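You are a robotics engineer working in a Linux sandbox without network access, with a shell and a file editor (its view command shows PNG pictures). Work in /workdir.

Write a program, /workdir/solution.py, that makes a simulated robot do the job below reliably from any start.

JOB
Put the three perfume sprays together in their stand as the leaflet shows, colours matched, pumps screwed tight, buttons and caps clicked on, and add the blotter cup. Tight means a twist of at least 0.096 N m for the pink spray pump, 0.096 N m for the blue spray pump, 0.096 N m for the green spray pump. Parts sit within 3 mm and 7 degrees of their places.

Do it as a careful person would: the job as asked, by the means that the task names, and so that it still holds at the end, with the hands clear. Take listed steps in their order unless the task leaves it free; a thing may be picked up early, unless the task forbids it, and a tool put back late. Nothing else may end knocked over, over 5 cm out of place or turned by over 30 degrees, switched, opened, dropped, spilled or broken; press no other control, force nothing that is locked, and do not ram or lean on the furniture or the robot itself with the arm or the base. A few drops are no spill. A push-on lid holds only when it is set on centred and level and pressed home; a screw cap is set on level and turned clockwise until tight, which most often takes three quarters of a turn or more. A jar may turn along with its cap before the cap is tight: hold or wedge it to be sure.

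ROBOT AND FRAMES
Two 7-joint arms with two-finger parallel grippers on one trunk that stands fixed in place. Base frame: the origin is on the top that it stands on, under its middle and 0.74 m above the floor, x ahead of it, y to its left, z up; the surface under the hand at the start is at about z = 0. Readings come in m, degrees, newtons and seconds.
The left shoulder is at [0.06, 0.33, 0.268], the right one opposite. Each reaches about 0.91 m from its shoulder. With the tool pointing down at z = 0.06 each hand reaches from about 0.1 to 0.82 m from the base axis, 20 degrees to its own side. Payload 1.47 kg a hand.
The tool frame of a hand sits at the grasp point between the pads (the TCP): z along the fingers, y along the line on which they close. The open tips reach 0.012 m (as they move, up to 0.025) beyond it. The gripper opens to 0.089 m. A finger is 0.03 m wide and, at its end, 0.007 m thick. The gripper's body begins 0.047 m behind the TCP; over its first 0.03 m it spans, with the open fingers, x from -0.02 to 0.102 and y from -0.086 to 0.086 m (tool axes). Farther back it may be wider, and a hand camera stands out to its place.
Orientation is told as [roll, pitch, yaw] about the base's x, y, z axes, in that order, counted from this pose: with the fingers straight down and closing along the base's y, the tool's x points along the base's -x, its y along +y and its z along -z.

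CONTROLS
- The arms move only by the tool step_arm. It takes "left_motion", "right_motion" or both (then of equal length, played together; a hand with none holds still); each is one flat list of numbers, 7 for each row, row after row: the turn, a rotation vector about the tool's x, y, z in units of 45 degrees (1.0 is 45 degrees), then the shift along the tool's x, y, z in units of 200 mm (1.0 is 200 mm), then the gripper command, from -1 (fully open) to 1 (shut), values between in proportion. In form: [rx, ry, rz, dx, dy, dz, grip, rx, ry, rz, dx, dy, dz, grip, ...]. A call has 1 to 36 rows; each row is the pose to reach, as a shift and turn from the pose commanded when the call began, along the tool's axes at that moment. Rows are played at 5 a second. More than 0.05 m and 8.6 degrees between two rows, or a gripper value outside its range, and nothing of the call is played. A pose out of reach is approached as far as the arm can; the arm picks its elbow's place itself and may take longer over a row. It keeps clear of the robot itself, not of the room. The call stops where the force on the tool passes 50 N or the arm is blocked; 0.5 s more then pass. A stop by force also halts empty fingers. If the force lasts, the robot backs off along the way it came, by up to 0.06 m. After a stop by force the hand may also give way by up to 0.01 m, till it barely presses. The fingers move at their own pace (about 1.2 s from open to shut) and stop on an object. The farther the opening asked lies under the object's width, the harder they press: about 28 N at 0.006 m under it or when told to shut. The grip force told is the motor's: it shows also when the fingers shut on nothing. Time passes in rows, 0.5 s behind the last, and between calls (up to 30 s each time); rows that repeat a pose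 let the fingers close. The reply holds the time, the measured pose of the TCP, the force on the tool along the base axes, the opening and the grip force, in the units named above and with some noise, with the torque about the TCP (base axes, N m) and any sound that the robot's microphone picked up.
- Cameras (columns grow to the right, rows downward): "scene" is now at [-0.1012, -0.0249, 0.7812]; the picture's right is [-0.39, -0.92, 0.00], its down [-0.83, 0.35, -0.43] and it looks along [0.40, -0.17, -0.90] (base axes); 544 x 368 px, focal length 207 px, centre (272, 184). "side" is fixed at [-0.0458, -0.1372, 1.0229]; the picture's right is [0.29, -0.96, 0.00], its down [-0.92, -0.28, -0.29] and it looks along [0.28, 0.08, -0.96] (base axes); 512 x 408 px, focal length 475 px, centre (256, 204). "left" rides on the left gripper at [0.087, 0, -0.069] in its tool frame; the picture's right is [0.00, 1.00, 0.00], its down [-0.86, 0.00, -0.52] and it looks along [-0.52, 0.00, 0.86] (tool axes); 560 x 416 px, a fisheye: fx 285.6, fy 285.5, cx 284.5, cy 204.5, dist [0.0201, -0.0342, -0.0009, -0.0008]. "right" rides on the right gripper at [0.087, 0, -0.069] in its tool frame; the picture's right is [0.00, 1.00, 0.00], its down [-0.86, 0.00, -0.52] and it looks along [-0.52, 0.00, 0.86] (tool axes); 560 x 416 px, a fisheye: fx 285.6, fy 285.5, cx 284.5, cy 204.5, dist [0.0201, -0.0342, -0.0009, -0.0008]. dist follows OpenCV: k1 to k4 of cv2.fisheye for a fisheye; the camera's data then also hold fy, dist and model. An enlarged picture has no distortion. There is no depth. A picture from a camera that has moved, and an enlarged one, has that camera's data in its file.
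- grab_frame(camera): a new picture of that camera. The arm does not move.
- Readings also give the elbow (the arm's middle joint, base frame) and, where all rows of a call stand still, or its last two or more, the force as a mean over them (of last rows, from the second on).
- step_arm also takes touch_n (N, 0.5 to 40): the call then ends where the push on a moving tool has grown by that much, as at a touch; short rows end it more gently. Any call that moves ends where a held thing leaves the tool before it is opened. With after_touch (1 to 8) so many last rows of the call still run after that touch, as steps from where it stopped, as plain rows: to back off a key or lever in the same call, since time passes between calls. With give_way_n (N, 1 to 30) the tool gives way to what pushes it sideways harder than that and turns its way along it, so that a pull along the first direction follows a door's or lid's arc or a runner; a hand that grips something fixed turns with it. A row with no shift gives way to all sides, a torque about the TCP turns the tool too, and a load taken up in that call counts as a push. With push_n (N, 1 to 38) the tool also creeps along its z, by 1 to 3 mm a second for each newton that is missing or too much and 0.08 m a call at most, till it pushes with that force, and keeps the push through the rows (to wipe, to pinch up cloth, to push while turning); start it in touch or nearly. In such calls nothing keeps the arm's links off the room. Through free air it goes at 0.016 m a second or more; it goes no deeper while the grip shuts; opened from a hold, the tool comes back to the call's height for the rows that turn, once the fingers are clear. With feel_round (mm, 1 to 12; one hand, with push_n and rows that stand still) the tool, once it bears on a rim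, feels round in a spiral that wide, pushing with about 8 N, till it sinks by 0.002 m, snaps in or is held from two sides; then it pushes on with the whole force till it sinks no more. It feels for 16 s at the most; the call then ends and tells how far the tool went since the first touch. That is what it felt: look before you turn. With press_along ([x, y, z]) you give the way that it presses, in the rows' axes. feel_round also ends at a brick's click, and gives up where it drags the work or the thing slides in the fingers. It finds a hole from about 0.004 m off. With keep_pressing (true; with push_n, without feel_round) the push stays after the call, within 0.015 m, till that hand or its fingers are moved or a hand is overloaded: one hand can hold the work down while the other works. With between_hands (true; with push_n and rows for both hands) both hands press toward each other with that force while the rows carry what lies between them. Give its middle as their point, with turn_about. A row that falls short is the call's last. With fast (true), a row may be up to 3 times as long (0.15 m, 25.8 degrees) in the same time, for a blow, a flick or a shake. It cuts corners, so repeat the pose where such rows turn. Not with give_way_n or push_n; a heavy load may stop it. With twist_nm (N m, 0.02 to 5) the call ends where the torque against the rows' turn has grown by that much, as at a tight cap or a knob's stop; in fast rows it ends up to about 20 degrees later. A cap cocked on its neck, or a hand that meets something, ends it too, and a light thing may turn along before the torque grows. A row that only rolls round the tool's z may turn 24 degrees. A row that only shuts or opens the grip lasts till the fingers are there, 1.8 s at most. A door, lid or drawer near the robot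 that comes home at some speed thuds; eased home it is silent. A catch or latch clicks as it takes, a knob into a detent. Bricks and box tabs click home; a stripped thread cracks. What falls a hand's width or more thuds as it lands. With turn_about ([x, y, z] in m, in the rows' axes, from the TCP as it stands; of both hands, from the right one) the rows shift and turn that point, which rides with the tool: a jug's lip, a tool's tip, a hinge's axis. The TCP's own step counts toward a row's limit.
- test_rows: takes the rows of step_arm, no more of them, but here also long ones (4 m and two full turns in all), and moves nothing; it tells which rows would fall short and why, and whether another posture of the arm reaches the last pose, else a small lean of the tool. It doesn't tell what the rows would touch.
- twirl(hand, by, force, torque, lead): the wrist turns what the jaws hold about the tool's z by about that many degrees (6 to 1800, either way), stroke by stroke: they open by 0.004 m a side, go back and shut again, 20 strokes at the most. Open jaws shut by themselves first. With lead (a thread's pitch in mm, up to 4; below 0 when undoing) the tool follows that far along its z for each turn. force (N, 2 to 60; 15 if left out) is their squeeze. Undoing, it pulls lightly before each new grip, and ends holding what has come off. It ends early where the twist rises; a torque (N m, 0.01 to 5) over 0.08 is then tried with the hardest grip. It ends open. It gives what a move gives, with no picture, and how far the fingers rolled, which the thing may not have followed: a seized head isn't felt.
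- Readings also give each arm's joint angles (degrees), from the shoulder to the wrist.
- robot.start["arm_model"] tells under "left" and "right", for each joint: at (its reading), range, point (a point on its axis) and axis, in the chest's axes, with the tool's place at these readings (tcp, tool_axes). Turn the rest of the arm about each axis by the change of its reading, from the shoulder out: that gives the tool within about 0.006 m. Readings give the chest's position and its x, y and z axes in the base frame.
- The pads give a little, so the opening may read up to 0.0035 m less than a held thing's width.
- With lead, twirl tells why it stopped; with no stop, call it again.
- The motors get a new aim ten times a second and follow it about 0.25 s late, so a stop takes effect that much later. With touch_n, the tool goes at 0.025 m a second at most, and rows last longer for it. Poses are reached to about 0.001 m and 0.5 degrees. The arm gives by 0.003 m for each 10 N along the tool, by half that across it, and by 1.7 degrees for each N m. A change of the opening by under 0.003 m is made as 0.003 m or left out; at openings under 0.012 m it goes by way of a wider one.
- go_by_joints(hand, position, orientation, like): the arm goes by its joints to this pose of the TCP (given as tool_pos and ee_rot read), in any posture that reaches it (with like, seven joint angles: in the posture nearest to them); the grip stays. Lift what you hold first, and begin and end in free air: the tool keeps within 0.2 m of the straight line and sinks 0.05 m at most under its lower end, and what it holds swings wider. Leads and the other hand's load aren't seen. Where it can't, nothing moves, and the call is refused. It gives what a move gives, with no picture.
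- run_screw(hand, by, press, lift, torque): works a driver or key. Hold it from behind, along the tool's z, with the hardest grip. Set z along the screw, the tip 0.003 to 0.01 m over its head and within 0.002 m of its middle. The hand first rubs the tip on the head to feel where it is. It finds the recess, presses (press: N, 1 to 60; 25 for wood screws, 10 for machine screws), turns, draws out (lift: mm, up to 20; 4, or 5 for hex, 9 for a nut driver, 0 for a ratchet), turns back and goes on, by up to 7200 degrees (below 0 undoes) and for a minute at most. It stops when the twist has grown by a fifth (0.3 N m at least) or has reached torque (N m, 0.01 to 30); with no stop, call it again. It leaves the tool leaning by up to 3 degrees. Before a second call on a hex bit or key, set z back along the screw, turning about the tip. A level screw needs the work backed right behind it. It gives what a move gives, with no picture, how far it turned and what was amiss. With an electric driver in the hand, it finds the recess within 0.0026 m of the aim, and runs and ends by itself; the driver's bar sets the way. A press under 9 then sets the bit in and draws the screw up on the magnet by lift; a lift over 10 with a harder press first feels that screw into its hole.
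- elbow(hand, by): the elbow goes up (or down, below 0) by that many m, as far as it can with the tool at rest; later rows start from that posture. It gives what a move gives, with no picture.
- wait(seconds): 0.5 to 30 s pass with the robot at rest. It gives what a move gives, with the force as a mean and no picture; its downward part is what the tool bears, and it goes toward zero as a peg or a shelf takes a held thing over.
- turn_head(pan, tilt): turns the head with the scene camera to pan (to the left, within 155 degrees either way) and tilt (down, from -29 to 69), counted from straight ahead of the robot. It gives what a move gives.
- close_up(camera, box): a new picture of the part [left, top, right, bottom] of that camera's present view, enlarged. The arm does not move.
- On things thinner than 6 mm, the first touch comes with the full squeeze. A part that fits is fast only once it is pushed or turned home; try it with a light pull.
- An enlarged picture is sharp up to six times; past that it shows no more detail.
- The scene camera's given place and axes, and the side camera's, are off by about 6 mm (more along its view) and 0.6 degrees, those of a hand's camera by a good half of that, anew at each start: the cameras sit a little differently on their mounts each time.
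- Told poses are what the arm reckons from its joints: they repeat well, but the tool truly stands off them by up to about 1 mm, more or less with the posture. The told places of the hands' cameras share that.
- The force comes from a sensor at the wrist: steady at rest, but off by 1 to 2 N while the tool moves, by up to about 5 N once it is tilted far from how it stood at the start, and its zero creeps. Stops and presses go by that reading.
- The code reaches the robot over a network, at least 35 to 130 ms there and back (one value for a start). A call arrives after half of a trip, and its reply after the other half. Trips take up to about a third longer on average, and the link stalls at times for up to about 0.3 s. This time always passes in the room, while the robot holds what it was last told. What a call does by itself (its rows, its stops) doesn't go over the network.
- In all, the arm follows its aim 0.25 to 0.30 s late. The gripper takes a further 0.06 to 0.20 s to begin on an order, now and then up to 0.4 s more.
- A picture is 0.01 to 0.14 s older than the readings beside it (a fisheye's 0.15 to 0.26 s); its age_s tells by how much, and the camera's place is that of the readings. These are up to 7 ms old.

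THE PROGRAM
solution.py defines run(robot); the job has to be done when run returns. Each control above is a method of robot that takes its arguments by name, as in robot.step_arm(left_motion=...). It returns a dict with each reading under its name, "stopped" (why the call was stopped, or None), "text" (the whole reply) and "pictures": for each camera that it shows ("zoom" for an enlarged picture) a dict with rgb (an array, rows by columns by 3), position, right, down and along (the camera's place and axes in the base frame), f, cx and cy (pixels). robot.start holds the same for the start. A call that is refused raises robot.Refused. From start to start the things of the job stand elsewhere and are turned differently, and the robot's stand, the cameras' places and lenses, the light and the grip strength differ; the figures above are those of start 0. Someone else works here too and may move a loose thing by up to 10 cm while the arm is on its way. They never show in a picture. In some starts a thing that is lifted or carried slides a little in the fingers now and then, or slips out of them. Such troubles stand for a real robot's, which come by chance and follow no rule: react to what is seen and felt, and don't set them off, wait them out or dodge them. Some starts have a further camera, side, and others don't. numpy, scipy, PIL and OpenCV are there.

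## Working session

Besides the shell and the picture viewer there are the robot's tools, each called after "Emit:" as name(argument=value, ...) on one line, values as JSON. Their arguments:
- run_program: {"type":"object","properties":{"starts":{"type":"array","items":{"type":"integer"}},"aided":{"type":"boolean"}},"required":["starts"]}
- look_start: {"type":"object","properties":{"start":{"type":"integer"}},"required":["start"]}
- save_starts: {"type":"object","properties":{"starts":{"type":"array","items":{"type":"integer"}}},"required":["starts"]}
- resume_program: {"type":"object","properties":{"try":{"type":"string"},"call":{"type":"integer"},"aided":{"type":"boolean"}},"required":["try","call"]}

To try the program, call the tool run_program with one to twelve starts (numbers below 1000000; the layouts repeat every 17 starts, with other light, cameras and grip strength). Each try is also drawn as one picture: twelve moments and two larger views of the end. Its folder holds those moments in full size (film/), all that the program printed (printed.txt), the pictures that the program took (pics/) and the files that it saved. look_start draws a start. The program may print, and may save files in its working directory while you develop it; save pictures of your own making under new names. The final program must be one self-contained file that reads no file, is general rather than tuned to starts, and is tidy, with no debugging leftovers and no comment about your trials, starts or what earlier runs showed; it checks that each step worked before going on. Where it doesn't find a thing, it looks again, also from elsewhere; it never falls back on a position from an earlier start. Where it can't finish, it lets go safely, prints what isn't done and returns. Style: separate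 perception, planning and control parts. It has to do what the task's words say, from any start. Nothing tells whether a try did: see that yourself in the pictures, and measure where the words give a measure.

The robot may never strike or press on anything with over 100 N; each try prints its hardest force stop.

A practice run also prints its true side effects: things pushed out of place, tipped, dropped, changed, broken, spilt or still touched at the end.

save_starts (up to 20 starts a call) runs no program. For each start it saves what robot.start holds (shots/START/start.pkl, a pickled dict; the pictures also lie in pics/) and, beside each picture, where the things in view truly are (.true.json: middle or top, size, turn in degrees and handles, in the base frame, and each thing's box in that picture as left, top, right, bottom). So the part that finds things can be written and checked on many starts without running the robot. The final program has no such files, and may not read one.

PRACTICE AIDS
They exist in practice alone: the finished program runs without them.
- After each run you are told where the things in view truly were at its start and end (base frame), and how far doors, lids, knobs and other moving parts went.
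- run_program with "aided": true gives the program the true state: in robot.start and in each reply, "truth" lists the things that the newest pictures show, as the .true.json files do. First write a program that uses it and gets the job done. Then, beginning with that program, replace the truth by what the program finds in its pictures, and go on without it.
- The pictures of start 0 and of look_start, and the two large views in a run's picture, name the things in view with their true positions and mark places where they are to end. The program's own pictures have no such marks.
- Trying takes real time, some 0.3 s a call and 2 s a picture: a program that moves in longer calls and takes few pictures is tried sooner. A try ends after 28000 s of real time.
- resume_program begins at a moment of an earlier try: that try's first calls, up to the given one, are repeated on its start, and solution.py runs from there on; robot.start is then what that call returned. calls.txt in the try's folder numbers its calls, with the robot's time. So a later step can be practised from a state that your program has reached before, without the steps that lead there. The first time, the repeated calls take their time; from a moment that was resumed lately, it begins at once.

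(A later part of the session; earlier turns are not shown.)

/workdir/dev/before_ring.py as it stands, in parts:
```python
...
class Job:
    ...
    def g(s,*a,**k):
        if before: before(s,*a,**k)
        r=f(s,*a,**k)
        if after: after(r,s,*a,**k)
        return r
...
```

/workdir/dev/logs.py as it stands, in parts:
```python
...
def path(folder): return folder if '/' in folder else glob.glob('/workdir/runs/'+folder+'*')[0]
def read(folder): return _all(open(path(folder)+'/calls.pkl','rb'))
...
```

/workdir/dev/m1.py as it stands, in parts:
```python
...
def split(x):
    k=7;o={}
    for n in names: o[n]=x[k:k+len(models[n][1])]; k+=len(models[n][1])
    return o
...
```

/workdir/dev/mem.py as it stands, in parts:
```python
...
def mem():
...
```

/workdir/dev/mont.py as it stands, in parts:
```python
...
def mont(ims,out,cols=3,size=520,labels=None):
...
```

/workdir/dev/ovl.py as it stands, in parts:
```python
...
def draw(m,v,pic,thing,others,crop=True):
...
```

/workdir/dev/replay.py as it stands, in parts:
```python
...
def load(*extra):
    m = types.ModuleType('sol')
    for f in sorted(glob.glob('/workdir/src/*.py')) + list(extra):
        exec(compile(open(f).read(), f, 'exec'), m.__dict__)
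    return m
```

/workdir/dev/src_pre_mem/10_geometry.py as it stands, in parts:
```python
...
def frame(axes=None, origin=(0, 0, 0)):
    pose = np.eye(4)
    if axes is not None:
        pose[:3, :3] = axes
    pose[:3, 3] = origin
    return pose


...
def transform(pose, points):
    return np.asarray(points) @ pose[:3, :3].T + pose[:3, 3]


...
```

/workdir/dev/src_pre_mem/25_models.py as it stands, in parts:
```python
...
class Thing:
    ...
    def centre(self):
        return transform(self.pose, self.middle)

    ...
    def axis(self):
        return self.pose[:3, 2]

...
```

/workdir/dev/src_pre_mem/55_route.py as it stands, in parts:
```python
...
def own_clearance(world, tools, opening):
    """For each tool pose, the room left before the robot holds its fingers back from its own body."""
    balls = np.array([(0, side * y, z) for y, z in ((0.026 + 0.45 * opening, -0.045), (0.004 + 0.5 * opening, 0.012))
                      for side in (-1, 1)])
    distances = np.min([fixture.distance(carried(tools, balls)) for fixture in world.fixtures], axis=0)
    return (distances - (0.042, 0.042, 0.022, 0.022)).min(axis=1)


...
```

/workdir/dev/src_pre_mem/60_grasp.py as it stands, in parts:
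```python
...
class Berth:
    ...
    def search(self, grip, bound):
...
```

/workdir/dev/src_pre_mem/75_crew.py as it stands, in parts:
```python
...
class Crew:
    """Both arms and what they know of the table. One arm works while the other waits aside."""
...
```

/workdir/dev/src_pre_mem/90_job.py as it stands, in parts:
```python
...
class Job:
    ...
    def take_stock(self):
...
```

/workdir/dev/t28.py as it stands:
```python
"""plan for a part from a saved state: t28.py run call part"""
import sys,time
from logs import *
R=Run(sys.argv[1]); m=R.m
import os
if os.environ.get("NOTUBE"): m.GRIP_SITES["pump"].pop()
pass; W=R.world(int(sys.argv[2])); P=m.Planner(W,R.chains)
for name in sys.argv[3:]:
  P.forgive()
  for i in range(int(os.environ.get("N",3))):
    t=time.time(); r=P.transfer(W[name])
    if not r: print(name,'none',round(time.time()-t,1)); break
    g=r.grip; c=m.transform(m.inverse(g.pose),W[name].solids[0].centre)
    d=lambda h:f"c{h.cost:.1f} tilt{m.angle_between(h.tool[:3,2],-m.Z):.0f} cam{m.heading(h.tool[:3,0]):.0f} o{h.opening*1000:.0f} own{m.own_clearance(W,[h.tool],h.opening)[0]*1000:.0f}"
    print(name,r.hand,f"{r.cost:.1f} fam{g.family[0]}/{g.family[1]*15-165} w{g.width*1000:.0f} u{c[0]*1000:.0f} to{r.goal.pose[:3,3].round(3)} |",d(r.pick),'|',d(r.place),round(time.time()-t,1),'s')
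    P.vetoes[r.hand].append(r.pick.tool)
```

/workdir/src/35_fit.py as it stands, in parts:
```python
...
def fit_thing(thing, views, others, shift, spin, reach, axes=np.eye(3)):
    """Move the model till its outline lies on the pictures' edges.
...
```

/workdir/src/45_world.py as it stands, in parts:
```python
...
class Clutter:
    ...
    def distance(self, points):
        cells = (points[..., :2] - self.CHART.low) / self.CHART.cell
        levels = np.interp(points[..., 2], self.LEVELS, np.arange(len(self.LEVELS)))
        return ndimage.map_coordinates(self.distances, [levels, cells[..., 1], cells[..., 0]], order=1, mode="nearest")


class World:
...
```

```bash
cd /workdir && export PYTHONPATH=dev:$PYTHONPATH OMP_NUM_THREADS=1; cat > dev/t68.py <<'E'
"""own clearance to the mast of poses that the robot really reached, and of rows it refused"""
import glob,os,re
from logs import *
from replay import load
m=load(); W=m.World([]); 
for d in sorted(glob.glob('runs/0[3-5]*')):
    if not os.path.exists(d+'/calls.pkl') or d[5:8]<'038': continue
    best=(1,); bad=[]
    for k,(n,kw,r) in enumerate(read(d)):
        if isinstance(r,dict) and 'left_tool_pos' in r:
            P={h:m.frame(m.Rotation.from_euler('xyz',r[h+'_ee_rot'],degrees=True).as_matrix()@m.FINGERS_DOWN,r[h+'_tool_pos']) for h in m.HANDS}; O={h:r[h+'_grip_width'] for h in m.HANDS}
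            for h in m.HANDS:
                if P[h][0,3]<.2: best=min(best,(round(m.own_clearance(W,[P[h]],O[h])[0],3),k,h,P[h][:3,3].round(3).tolist(),round(W.fixtures[0].distance(m.transform(P[h],m.BODY_SKIN)).min(),3)))
        elif n=='test_rows' and isinstance(r,dict) and "robot's body" in r['text']:
            h=list(kw)[0].split('_')[0]; g=re.search(r'\(row (\d+).*?short by ([\d.]+)',r['text']); row=np.reshape(kw[h+'_motion'],(-1,7))[int(g[1])-1]
            p=P[h]@m.frame(m.Rotation.from_rotvec(row[:3]*45,degrees=True).as_matrix(),row[3:6]*.2)
            bad.append((k,h[0],p[:3,3].round(2).tolist(),int(1000*m.own_clearance(W,[p],O[h])[0]),int(1000*W.fixtures[0].distance(m.transform(p,m.BODY_SKIN)).min()),g[2]))
    bad=[b for b in bad if b[3]<40 or b[4]<40]
    if best[0]<.025 or bad: print(d[5:],best,bad[:4])
E
python3 dev/t68.py; python3 dev/t28.py 056_start310 622 'blue button' | head -1
```

```text
038_start22 (np.float64(-0.013), 295, 'right', [0.092, 0.063, 0.05], np.float64(0.011)) []
038_start25 (np.float64(-0.006), 444, 'left', [0.126, 0.062, 0.03], np.float64(0.015)) []
040_start24 (np.float64(0.473), 139, 'right', [-0.113, -0.575, 0.42], np.float64(0.489)) [(50, 'l', [0.06, -0.06, 0.03], -29, -17, '0.032'), (51, 'l', [0.06, -0.06, 0.03], -29, -17, '0.032'), (54, 'l', [0.06, -0.06, 0.03], -48, -23, '0.04'), (55, 'l', [0.06, -0.06, 0.03], -48, -23, '0.04')]
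042_start28 (np.float64(0.019), 685, 'right', [0.164, 0.04, 0.049], np.float64(0.041)) []
042_start29 (np.float64(0.009), 806, 'right', [0.113, 0.036, 0.03], np.float64(0.028)) []
042_start34 (np.float64(0.018), 373, 'right', [0.16, 0.025, 0.047], np.float64(0.038)) []
047_start20 (np.float64(0.02), 791, 'left', [0.151, -0.084, 0.048], np.float64(0.044)) []
047_start23 (np.float64(0.003), 309, 'left', [0.104, 0.053, 0.053], np.float64(0.025)) []
047_start35 (np.float64(0.011), 670, 'right', [0.156, 0.007, 0.05], np.float64(0.032)) []
048_start27 (np.float64(-0.019), 251, 'right', [0.074, 0.024, 0.36], np.float64(-0.013)) []
048_start30 (np.float64(0.004), 581, 'right', [0.092, 0.036, 0.03], np.float64(0.016)) []
050_start33 (np.float64(0.008), 452, 'left', [0.127, 0.019, 0.03], np.float64(0.025)) []
051_start101 (np.float64(0.008), 712, 'left', [0.128, 0.019, 0.03], np.float64(0.026)) []
051_start102 (np.float64(0.018), 529, 'right', [0.16, 0.026, 0.047], np.float64(0.038)) []
051_start103 (np.float64(0.011), 668, 'right', [0.156, 0.006, 0.049], np.float64(0.032)) []
053_start105 (np.float64(0.02), 765, 'left', [0.151, -0.084, 0.049], np.float64(0.045)) []
053_start115 (np.float64(0.003), 605, 'right', [0.092, 0.035, 0.03], np.float64(0.016)) []
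053_start119 (np.float64(0.018), 608, 'right', [0.16, 0.026, 0.046], np.float64(0.037)) []
055_start215 (np.float64(0.019), 775, 'right', [0.164, 0.041, 0.049], np.float64(0.041)) []
055_start216 (np.float64(0.007), 916, 'left', [0.127, -0.062, 0.05], np.float64(0.025)) []
056_start306 (np.float64(0.017), 381, 'right', [0.159, 0.027, 0.046], np.float64(0.037)) []
056_start307 (np.float64(0.01), 793, 'left', [0.155, 0.007, 0.05], np.float64(0.032)) []
056_start308 (np.float64(0.024), 1361, 'right', [0.097, -0.072, 0.359], np.float64(0.037)) []
056_start309 (np.float64(0.02), 800, 'left', [0.151, -0.084, 0.05], np.float64(0.045)) []
056_start312 (np.float64(0.002), 311, 'left', [0.103, 0.053, 0.053], np.float64(0.023)) []
056_start314 (np.float64(0.004), 709, 'right', [0.125, 0.069, 0.033], np.float64(0.032)) []
blue button none 0.8
```

```bash
cd /workdir && export PYTHONPATH=dev:$PYTHONPATH OMP_NUM_THREADS=1; awk -F'[][]' '$2>825 && $2<930' runs/056_start309/dev.txt | cut -c1-170; echo; awk -F'[][]' '$2>815 && $2<965' runs/056_start308/dev.txt | cut -c1-170;  grep -E "REFOUND|Trouble" runs/056_start308/dev.txt | tail -5
```

```text
[835] Trouble: the green cap is not seen where it was.
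[868] REFOUND green cap [ 0.372 -0.451  0.012] [1. 0. 0.] ([0.229, 0.005, 0.014], 0)
[868] PLAN green cap right 2.1 fam1/-150 w27 u0 v6 to[0.388 0.307 0.012] | c0.5 tilt0 cam90 o41 e1 l1 | c0.1 tilt15 cam60 o41 e1 l1 t None
[875]   meas green cap a0.90/70 [-457.0,141.8,-2.0]
[877]   meas green cap a0.61/70 [-456.8,141.9,-2.0]
[879]   meas green cap a0.58/70 [-458.1,134.1,-2.0]
[881] Trouble: the fingers shut to 29.9 mm on the green cap.
[915] REFOUND green cap [ 0.374 -0.448  0.012] [ 0.02 -1.   -0.  ] ([0.229, 0.005, 0.014], 0)
[915] PLAN green cap right 2.3 fam0/105 w24 u3 v6 to[0.388 0.293 0.012] | c2.1 tilt15 cam-89 o30 e1 l1 | c0.1 tilt15 cam30 o38 e1 l1 t None
[922]   meas green cap a0.44/70 [454.4,-135.6,-2.0]
[924] Trouble: the green cap is not seen where it was.

[816]   meas blue cap a0.97/70 [-0.0,0.2,-0.5]
[818]   meas blue cap a0.95/70 [-0.2,0.4,-0.5]
[820]   meas blue cap a0.90/70 [-0.2,0.4,-0.5]
[822]   hold w24.1  truth-belief [0.3,-0.4,0.7] tilt 0 vs 0
[823] Trouble: the part slipped out of the left hand.
[872] REFOUND blue cap [0.207 0.004 0.012] [-0.33  0.94  0.  ] ([0.206, 0.004, 0.012], 89)
[872] PLAN blue cap right 5.8 fam0/60 w24 u-0 v1 to[ 0.325 -0.014  0.077] | c1.9 tilt30 cam110 o38 e1 l1 | c2.5 tilt60 cam-15 o38 e1 l1 t None
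[878]   meas blue cap a0.97/70 [-0.7,0.9,-0.0]
[880]   meas blue cap a0.92/70 [-0.8,0.9,-0.0]
[882] Trouble: the blue cap is 25 mm and 1 degrees off where it was.
[883] PLAN blue cap right 0.3 fam0/-90 w24 u0 v10 to[0.307 0.237 0.012] | c0.3 tilt0 cam-69 o38 e1 l1 | c0.0 tilt0 cam60 o38 e1 l1 t 1620.4
[890] Trouble: the blue cap is not seen where it was.
[933] REFOUND blue cap [0.207 0.004 0.012] [-0.33  0.94  0.  ] ([0.206, 0.004, 0.012], 89)
[933] PLAN blue cap right 5.5 fam0/60 w24 u-0 v1 to[ 0.325 -0.014  0.077] | c1.8 tilt30 cam109 o38 e1 l1 | c2.4 tilt60 cam-15 o38 e1 l1 t None
[939]   meas blue cap a0.97/70 [-0.5,0.8,-0.0]
[941]   meas blue cap a0.94/70 [-0.7,0.9,-0.0]
[943] Trouble: the blue cap is 24 mm and 2 degrees off where it was.
[944] PLAN blue cap right 6.3 fam0/60 w24 u-0 v1 to[ 0.325 -0.014  0.077] | c2.6 tilt30 cam112 o38 e1 l1 | c2.4 tilt60 cam-15 o38 e1 l1 t 1761.7
[950] Trouble: the blue cap is 24 mm and 3 degrees off where it was.
[951] PLAN blue cap right 5.5 fam0/60 w24 u-0 v1 to[ 0.325 -0.014  0.077] | c1.8 tilt30 cam109 o38 e1 l1 | c2.4 tilt60 cam-15 o38 e1 l1 t 1798.2
[957]   meas blue cap a0.97/70 [-0.8,0.8,-0.0]
[959]   meas blue cap a0.91/70 [-0.8,0.8,-0.0]
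[961] Trouble: the blue cap is 25 mm and 1 degrees off where it was.
[962] PLAN blue cap right 6.3 fam0/60 w24 u-0 v1 to[ 0.325 -0.014  0.077] | c2.6 tilt30 cam111 o38 e1 l1 | c2.4 tilt60 cam-15 o38 e1 l1 t 1840.6
[1022] Trouble: the blue cap is not seen where it was.
[1067] REFOUND blue cap [0.207 0.004 0.012] [-0.33  0.94  0.  ] ([0.206, 0.004, 0.012], 89)
[1180] Trouble: the part slipped out of the right hand.
[1476] Trouble: the part slipped out of the right hand.
[1521] REFOUND cup [ 0.516 -0.186  0.017] [0.95 0.32 0.  ] ([0.515, -0.186, 0.017], 90)
```

```bash
cd /workdir && export PYTHONPATH=dev:$PYTHONPATH OMP_NUM_THREADS=1; grep -E "PLAN green cap|REFOUND" runs/056_start309/dev.txt | cut -c1-120 | sed -n '1,2p;4p;$p'; python3 dev/t64.py 056_start309 34 260 | cut -c1-900 | grep -E "^[0-9]|green cap"; cat dev/ovl.py
```

```text
[824] PLAN green cap right 1.1 fam0/90 w24 u-3 v5 to[0.386 0.3   0.012] | c0.5 tilt0 cam0 o38 e1 l1 | c0.2 tilt15 cam0 o
[868] REFOUND green cap [ 0.372 -0.451  0.012] [1. 0. 0.] ([0.229, 0.005, 0.014], 0)
[915] REFOUND green cap [ 0.374 -0.448  0.012] [ 0.02 -1.   -0.  ] ([0.229, 0.005, 0.014], 0)
[1291] PLAN green cap right 4.8 fam1/-150 w27 u0 v6 to[0.388 0.307 0.012] | c3.2 tilt15 cam94 o33 e1 l1 | c0.1 tilt15 ca
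269 {'stand': [0.315, 0.012, 0.014], 'holder': [0.321, -0.19, 0.025], 'green pump': [0.438, 0.062, 0.012], 'pink pump': [0.234, 0.054, 0.012], 'pink cap': [0.27, 0.182, 0.013], 'blue cap': [0.152, -0.083, 0.013], 'green button': [0.208, 0.279, 0.007], 'blue bottle': [0.456, 0.345, 0.03], 'blue button': [0.247, -0.079, 0.006], 'pink button': [0.407, -0.288, 0.006], 'blue pump': [0.399, -0.24, 0.012], 'pink bottle': [0.405, -0.061, 0.03], 'green bottle': [0.146, 0.024, 0.03], 'green cap': [0.373, -0.451, 0.012], 'cup': [0.187, -0.187, 0.041]}
green cap [0.229 0.005 0.014] [([125, 136, 251], [(0.73, 'cap'), (0.38, 'cap'), (0.29, 'button'), (0.26, 'button')])]
"""ovl.py run:call:thing ... -> fitted outline over the picture"""
import sys
from logs import *; from mont import mont
def draw(m,v,pic,thing,others,crop=True):
    im=pic[...,::-1].copy(); S=2; im=cv2.resize(im,None,fx=S,fy=S,interpolation=cv2.INTER_CUBIC); P=[]
    for paint,p,n in m.visible_outline(v,thing,others):
        gap,cl,_,sc=m.edge_gaps(v,paint,p,n,0.0015); px=v.project(p)
        for a,g,c,nn in zip(px,gap/sc,cl,n):
            cv2.circle(im,tuple(((a+.5)*S).astype(int)),2,(0,0,255),-1)
            if c>.2: cv2.circle(im,tuple(((a+g*nn+.5)*S).astype(int)),2,(0,255,0),-1)
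    q=v.project(m.transform(thing.pose,thing.vertices))*S; c=(q.min(0)+q.max(0))/2; h=int(np.ptp(q,axis=0).max()*.6); x,y=c.astype(int)
    return im[max(y-h,0):y+h,max(x-h,0):x+h] if crop else im
if __name__=='__main__':
  ims=[];Rs={};lab=[]
  for a in sys.argv[1:]:
    d,k,name=a.split(':'); k=int(k); R=Rs.setdefault(d,None) or Run(d); Rs[d]=R; m=R.m; W=R.world(k); v=R.view(k); o=W.others(name)
    f=m.fit_part(W[name],[v],o,0.005,6); lab.append(f'{a[4:]} {f.agreement:.2f}/{f.samples}')
    ims.append(draw(m,v,full(R.log[k][2])['pictures']['zoom']['rgb'],W[name].at(f.pose),o))
  mont(ims,'/workdir/dev/a.png',4,420,lab)
```

```bash
cd /workdir && export PYTHONPATH=dev:$PYTHONPATH OMP_NUM_THREADS=1; cat > dev/t69.py <<'E'
"""t69.py run: offline survey; dump all sightings (with true/false) to dev/sight/RUN.pkl"""
import sys,os
src=open('/workdir/dev/mem.py').read().split("J=m.Job(R)")[0]; exec(src)
S=[]; cp=m.choose_parts
def choose(s,o): S.append((s,o)); return cp(s,o)
m.choose_parts=choose; m.Crew.map_table=lambda *a:None
J=m.Job(R); J.take_stock(); W=J.world
E
cat > dev/t70.py <<'E'
exec(open('/workdir/dev/t69.py').read())
from ovl import draw; from mont import mont
ims=[];lab=[]
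s,o=S[0]
for a,p,views in sorted([x for x in s if x[1].name=='green cap'],key=lambda x:-x[0])[:2]:
    print(round(a,2),p.centre.round(3),p.axis.round(2))
    for v in views:
        ims.append(draw(m,v,v.rgb,p,o)); lab.append(f'{a:.2f} {m.fit_thing(p,[v],o,0,0,.001).agreement:.2f}')
mont(ims,'/workdir/dev/a.png',4,280,lab)
E
python3 dev/t70.py 056_start309
```

```text
0.82 [ 0.373 -0.451  0.012] [1. 0. 0.]
0.72 [0.23  0.006 0.013] [-0.  0.  1.]
```

View /workdir/dev/a.png

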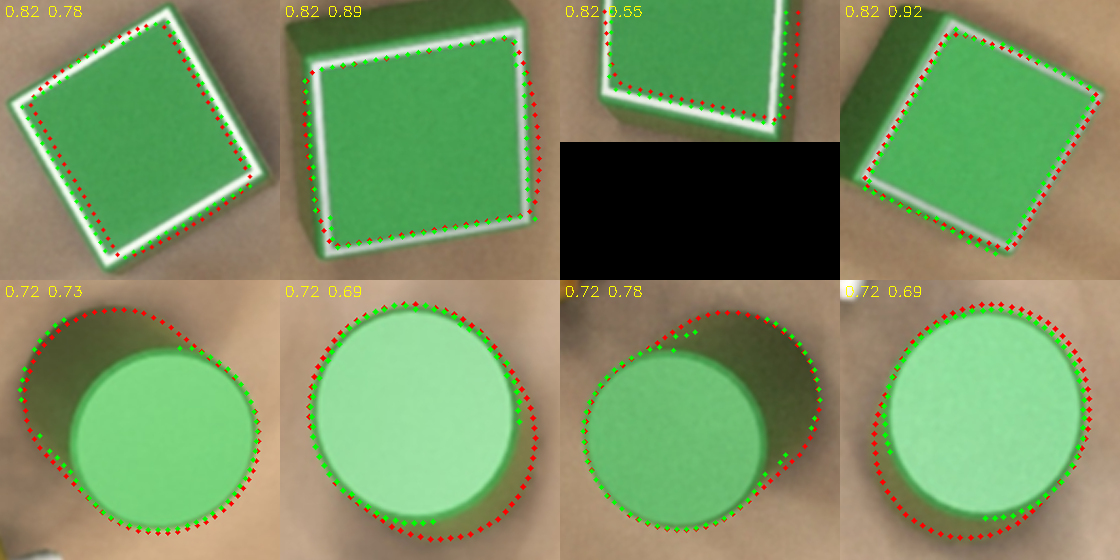

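```bash
cd /workdir && ls && wc -l src/*.py
```

```text
dev
pics
runs
shots
solution.py
src
start0
    14 src/00_head.py
    93 src/10_geometry.py
    55 src/20_solids.py
   134 src/25_models.py
   165 src/30_view.py
   217 src/35_fit.py
   223 src/40_find.py
    97 src/45_world.py
    75 src/50_kinematics.py
   119 src/55_route.py
   216 src/60_grasp.py
   180 src/65_plan.py
   195 src/70_arm.py
   164 src/75_crew.py
   233 src/80_skills.py
   216 src/90_job.py
  2396 total
```

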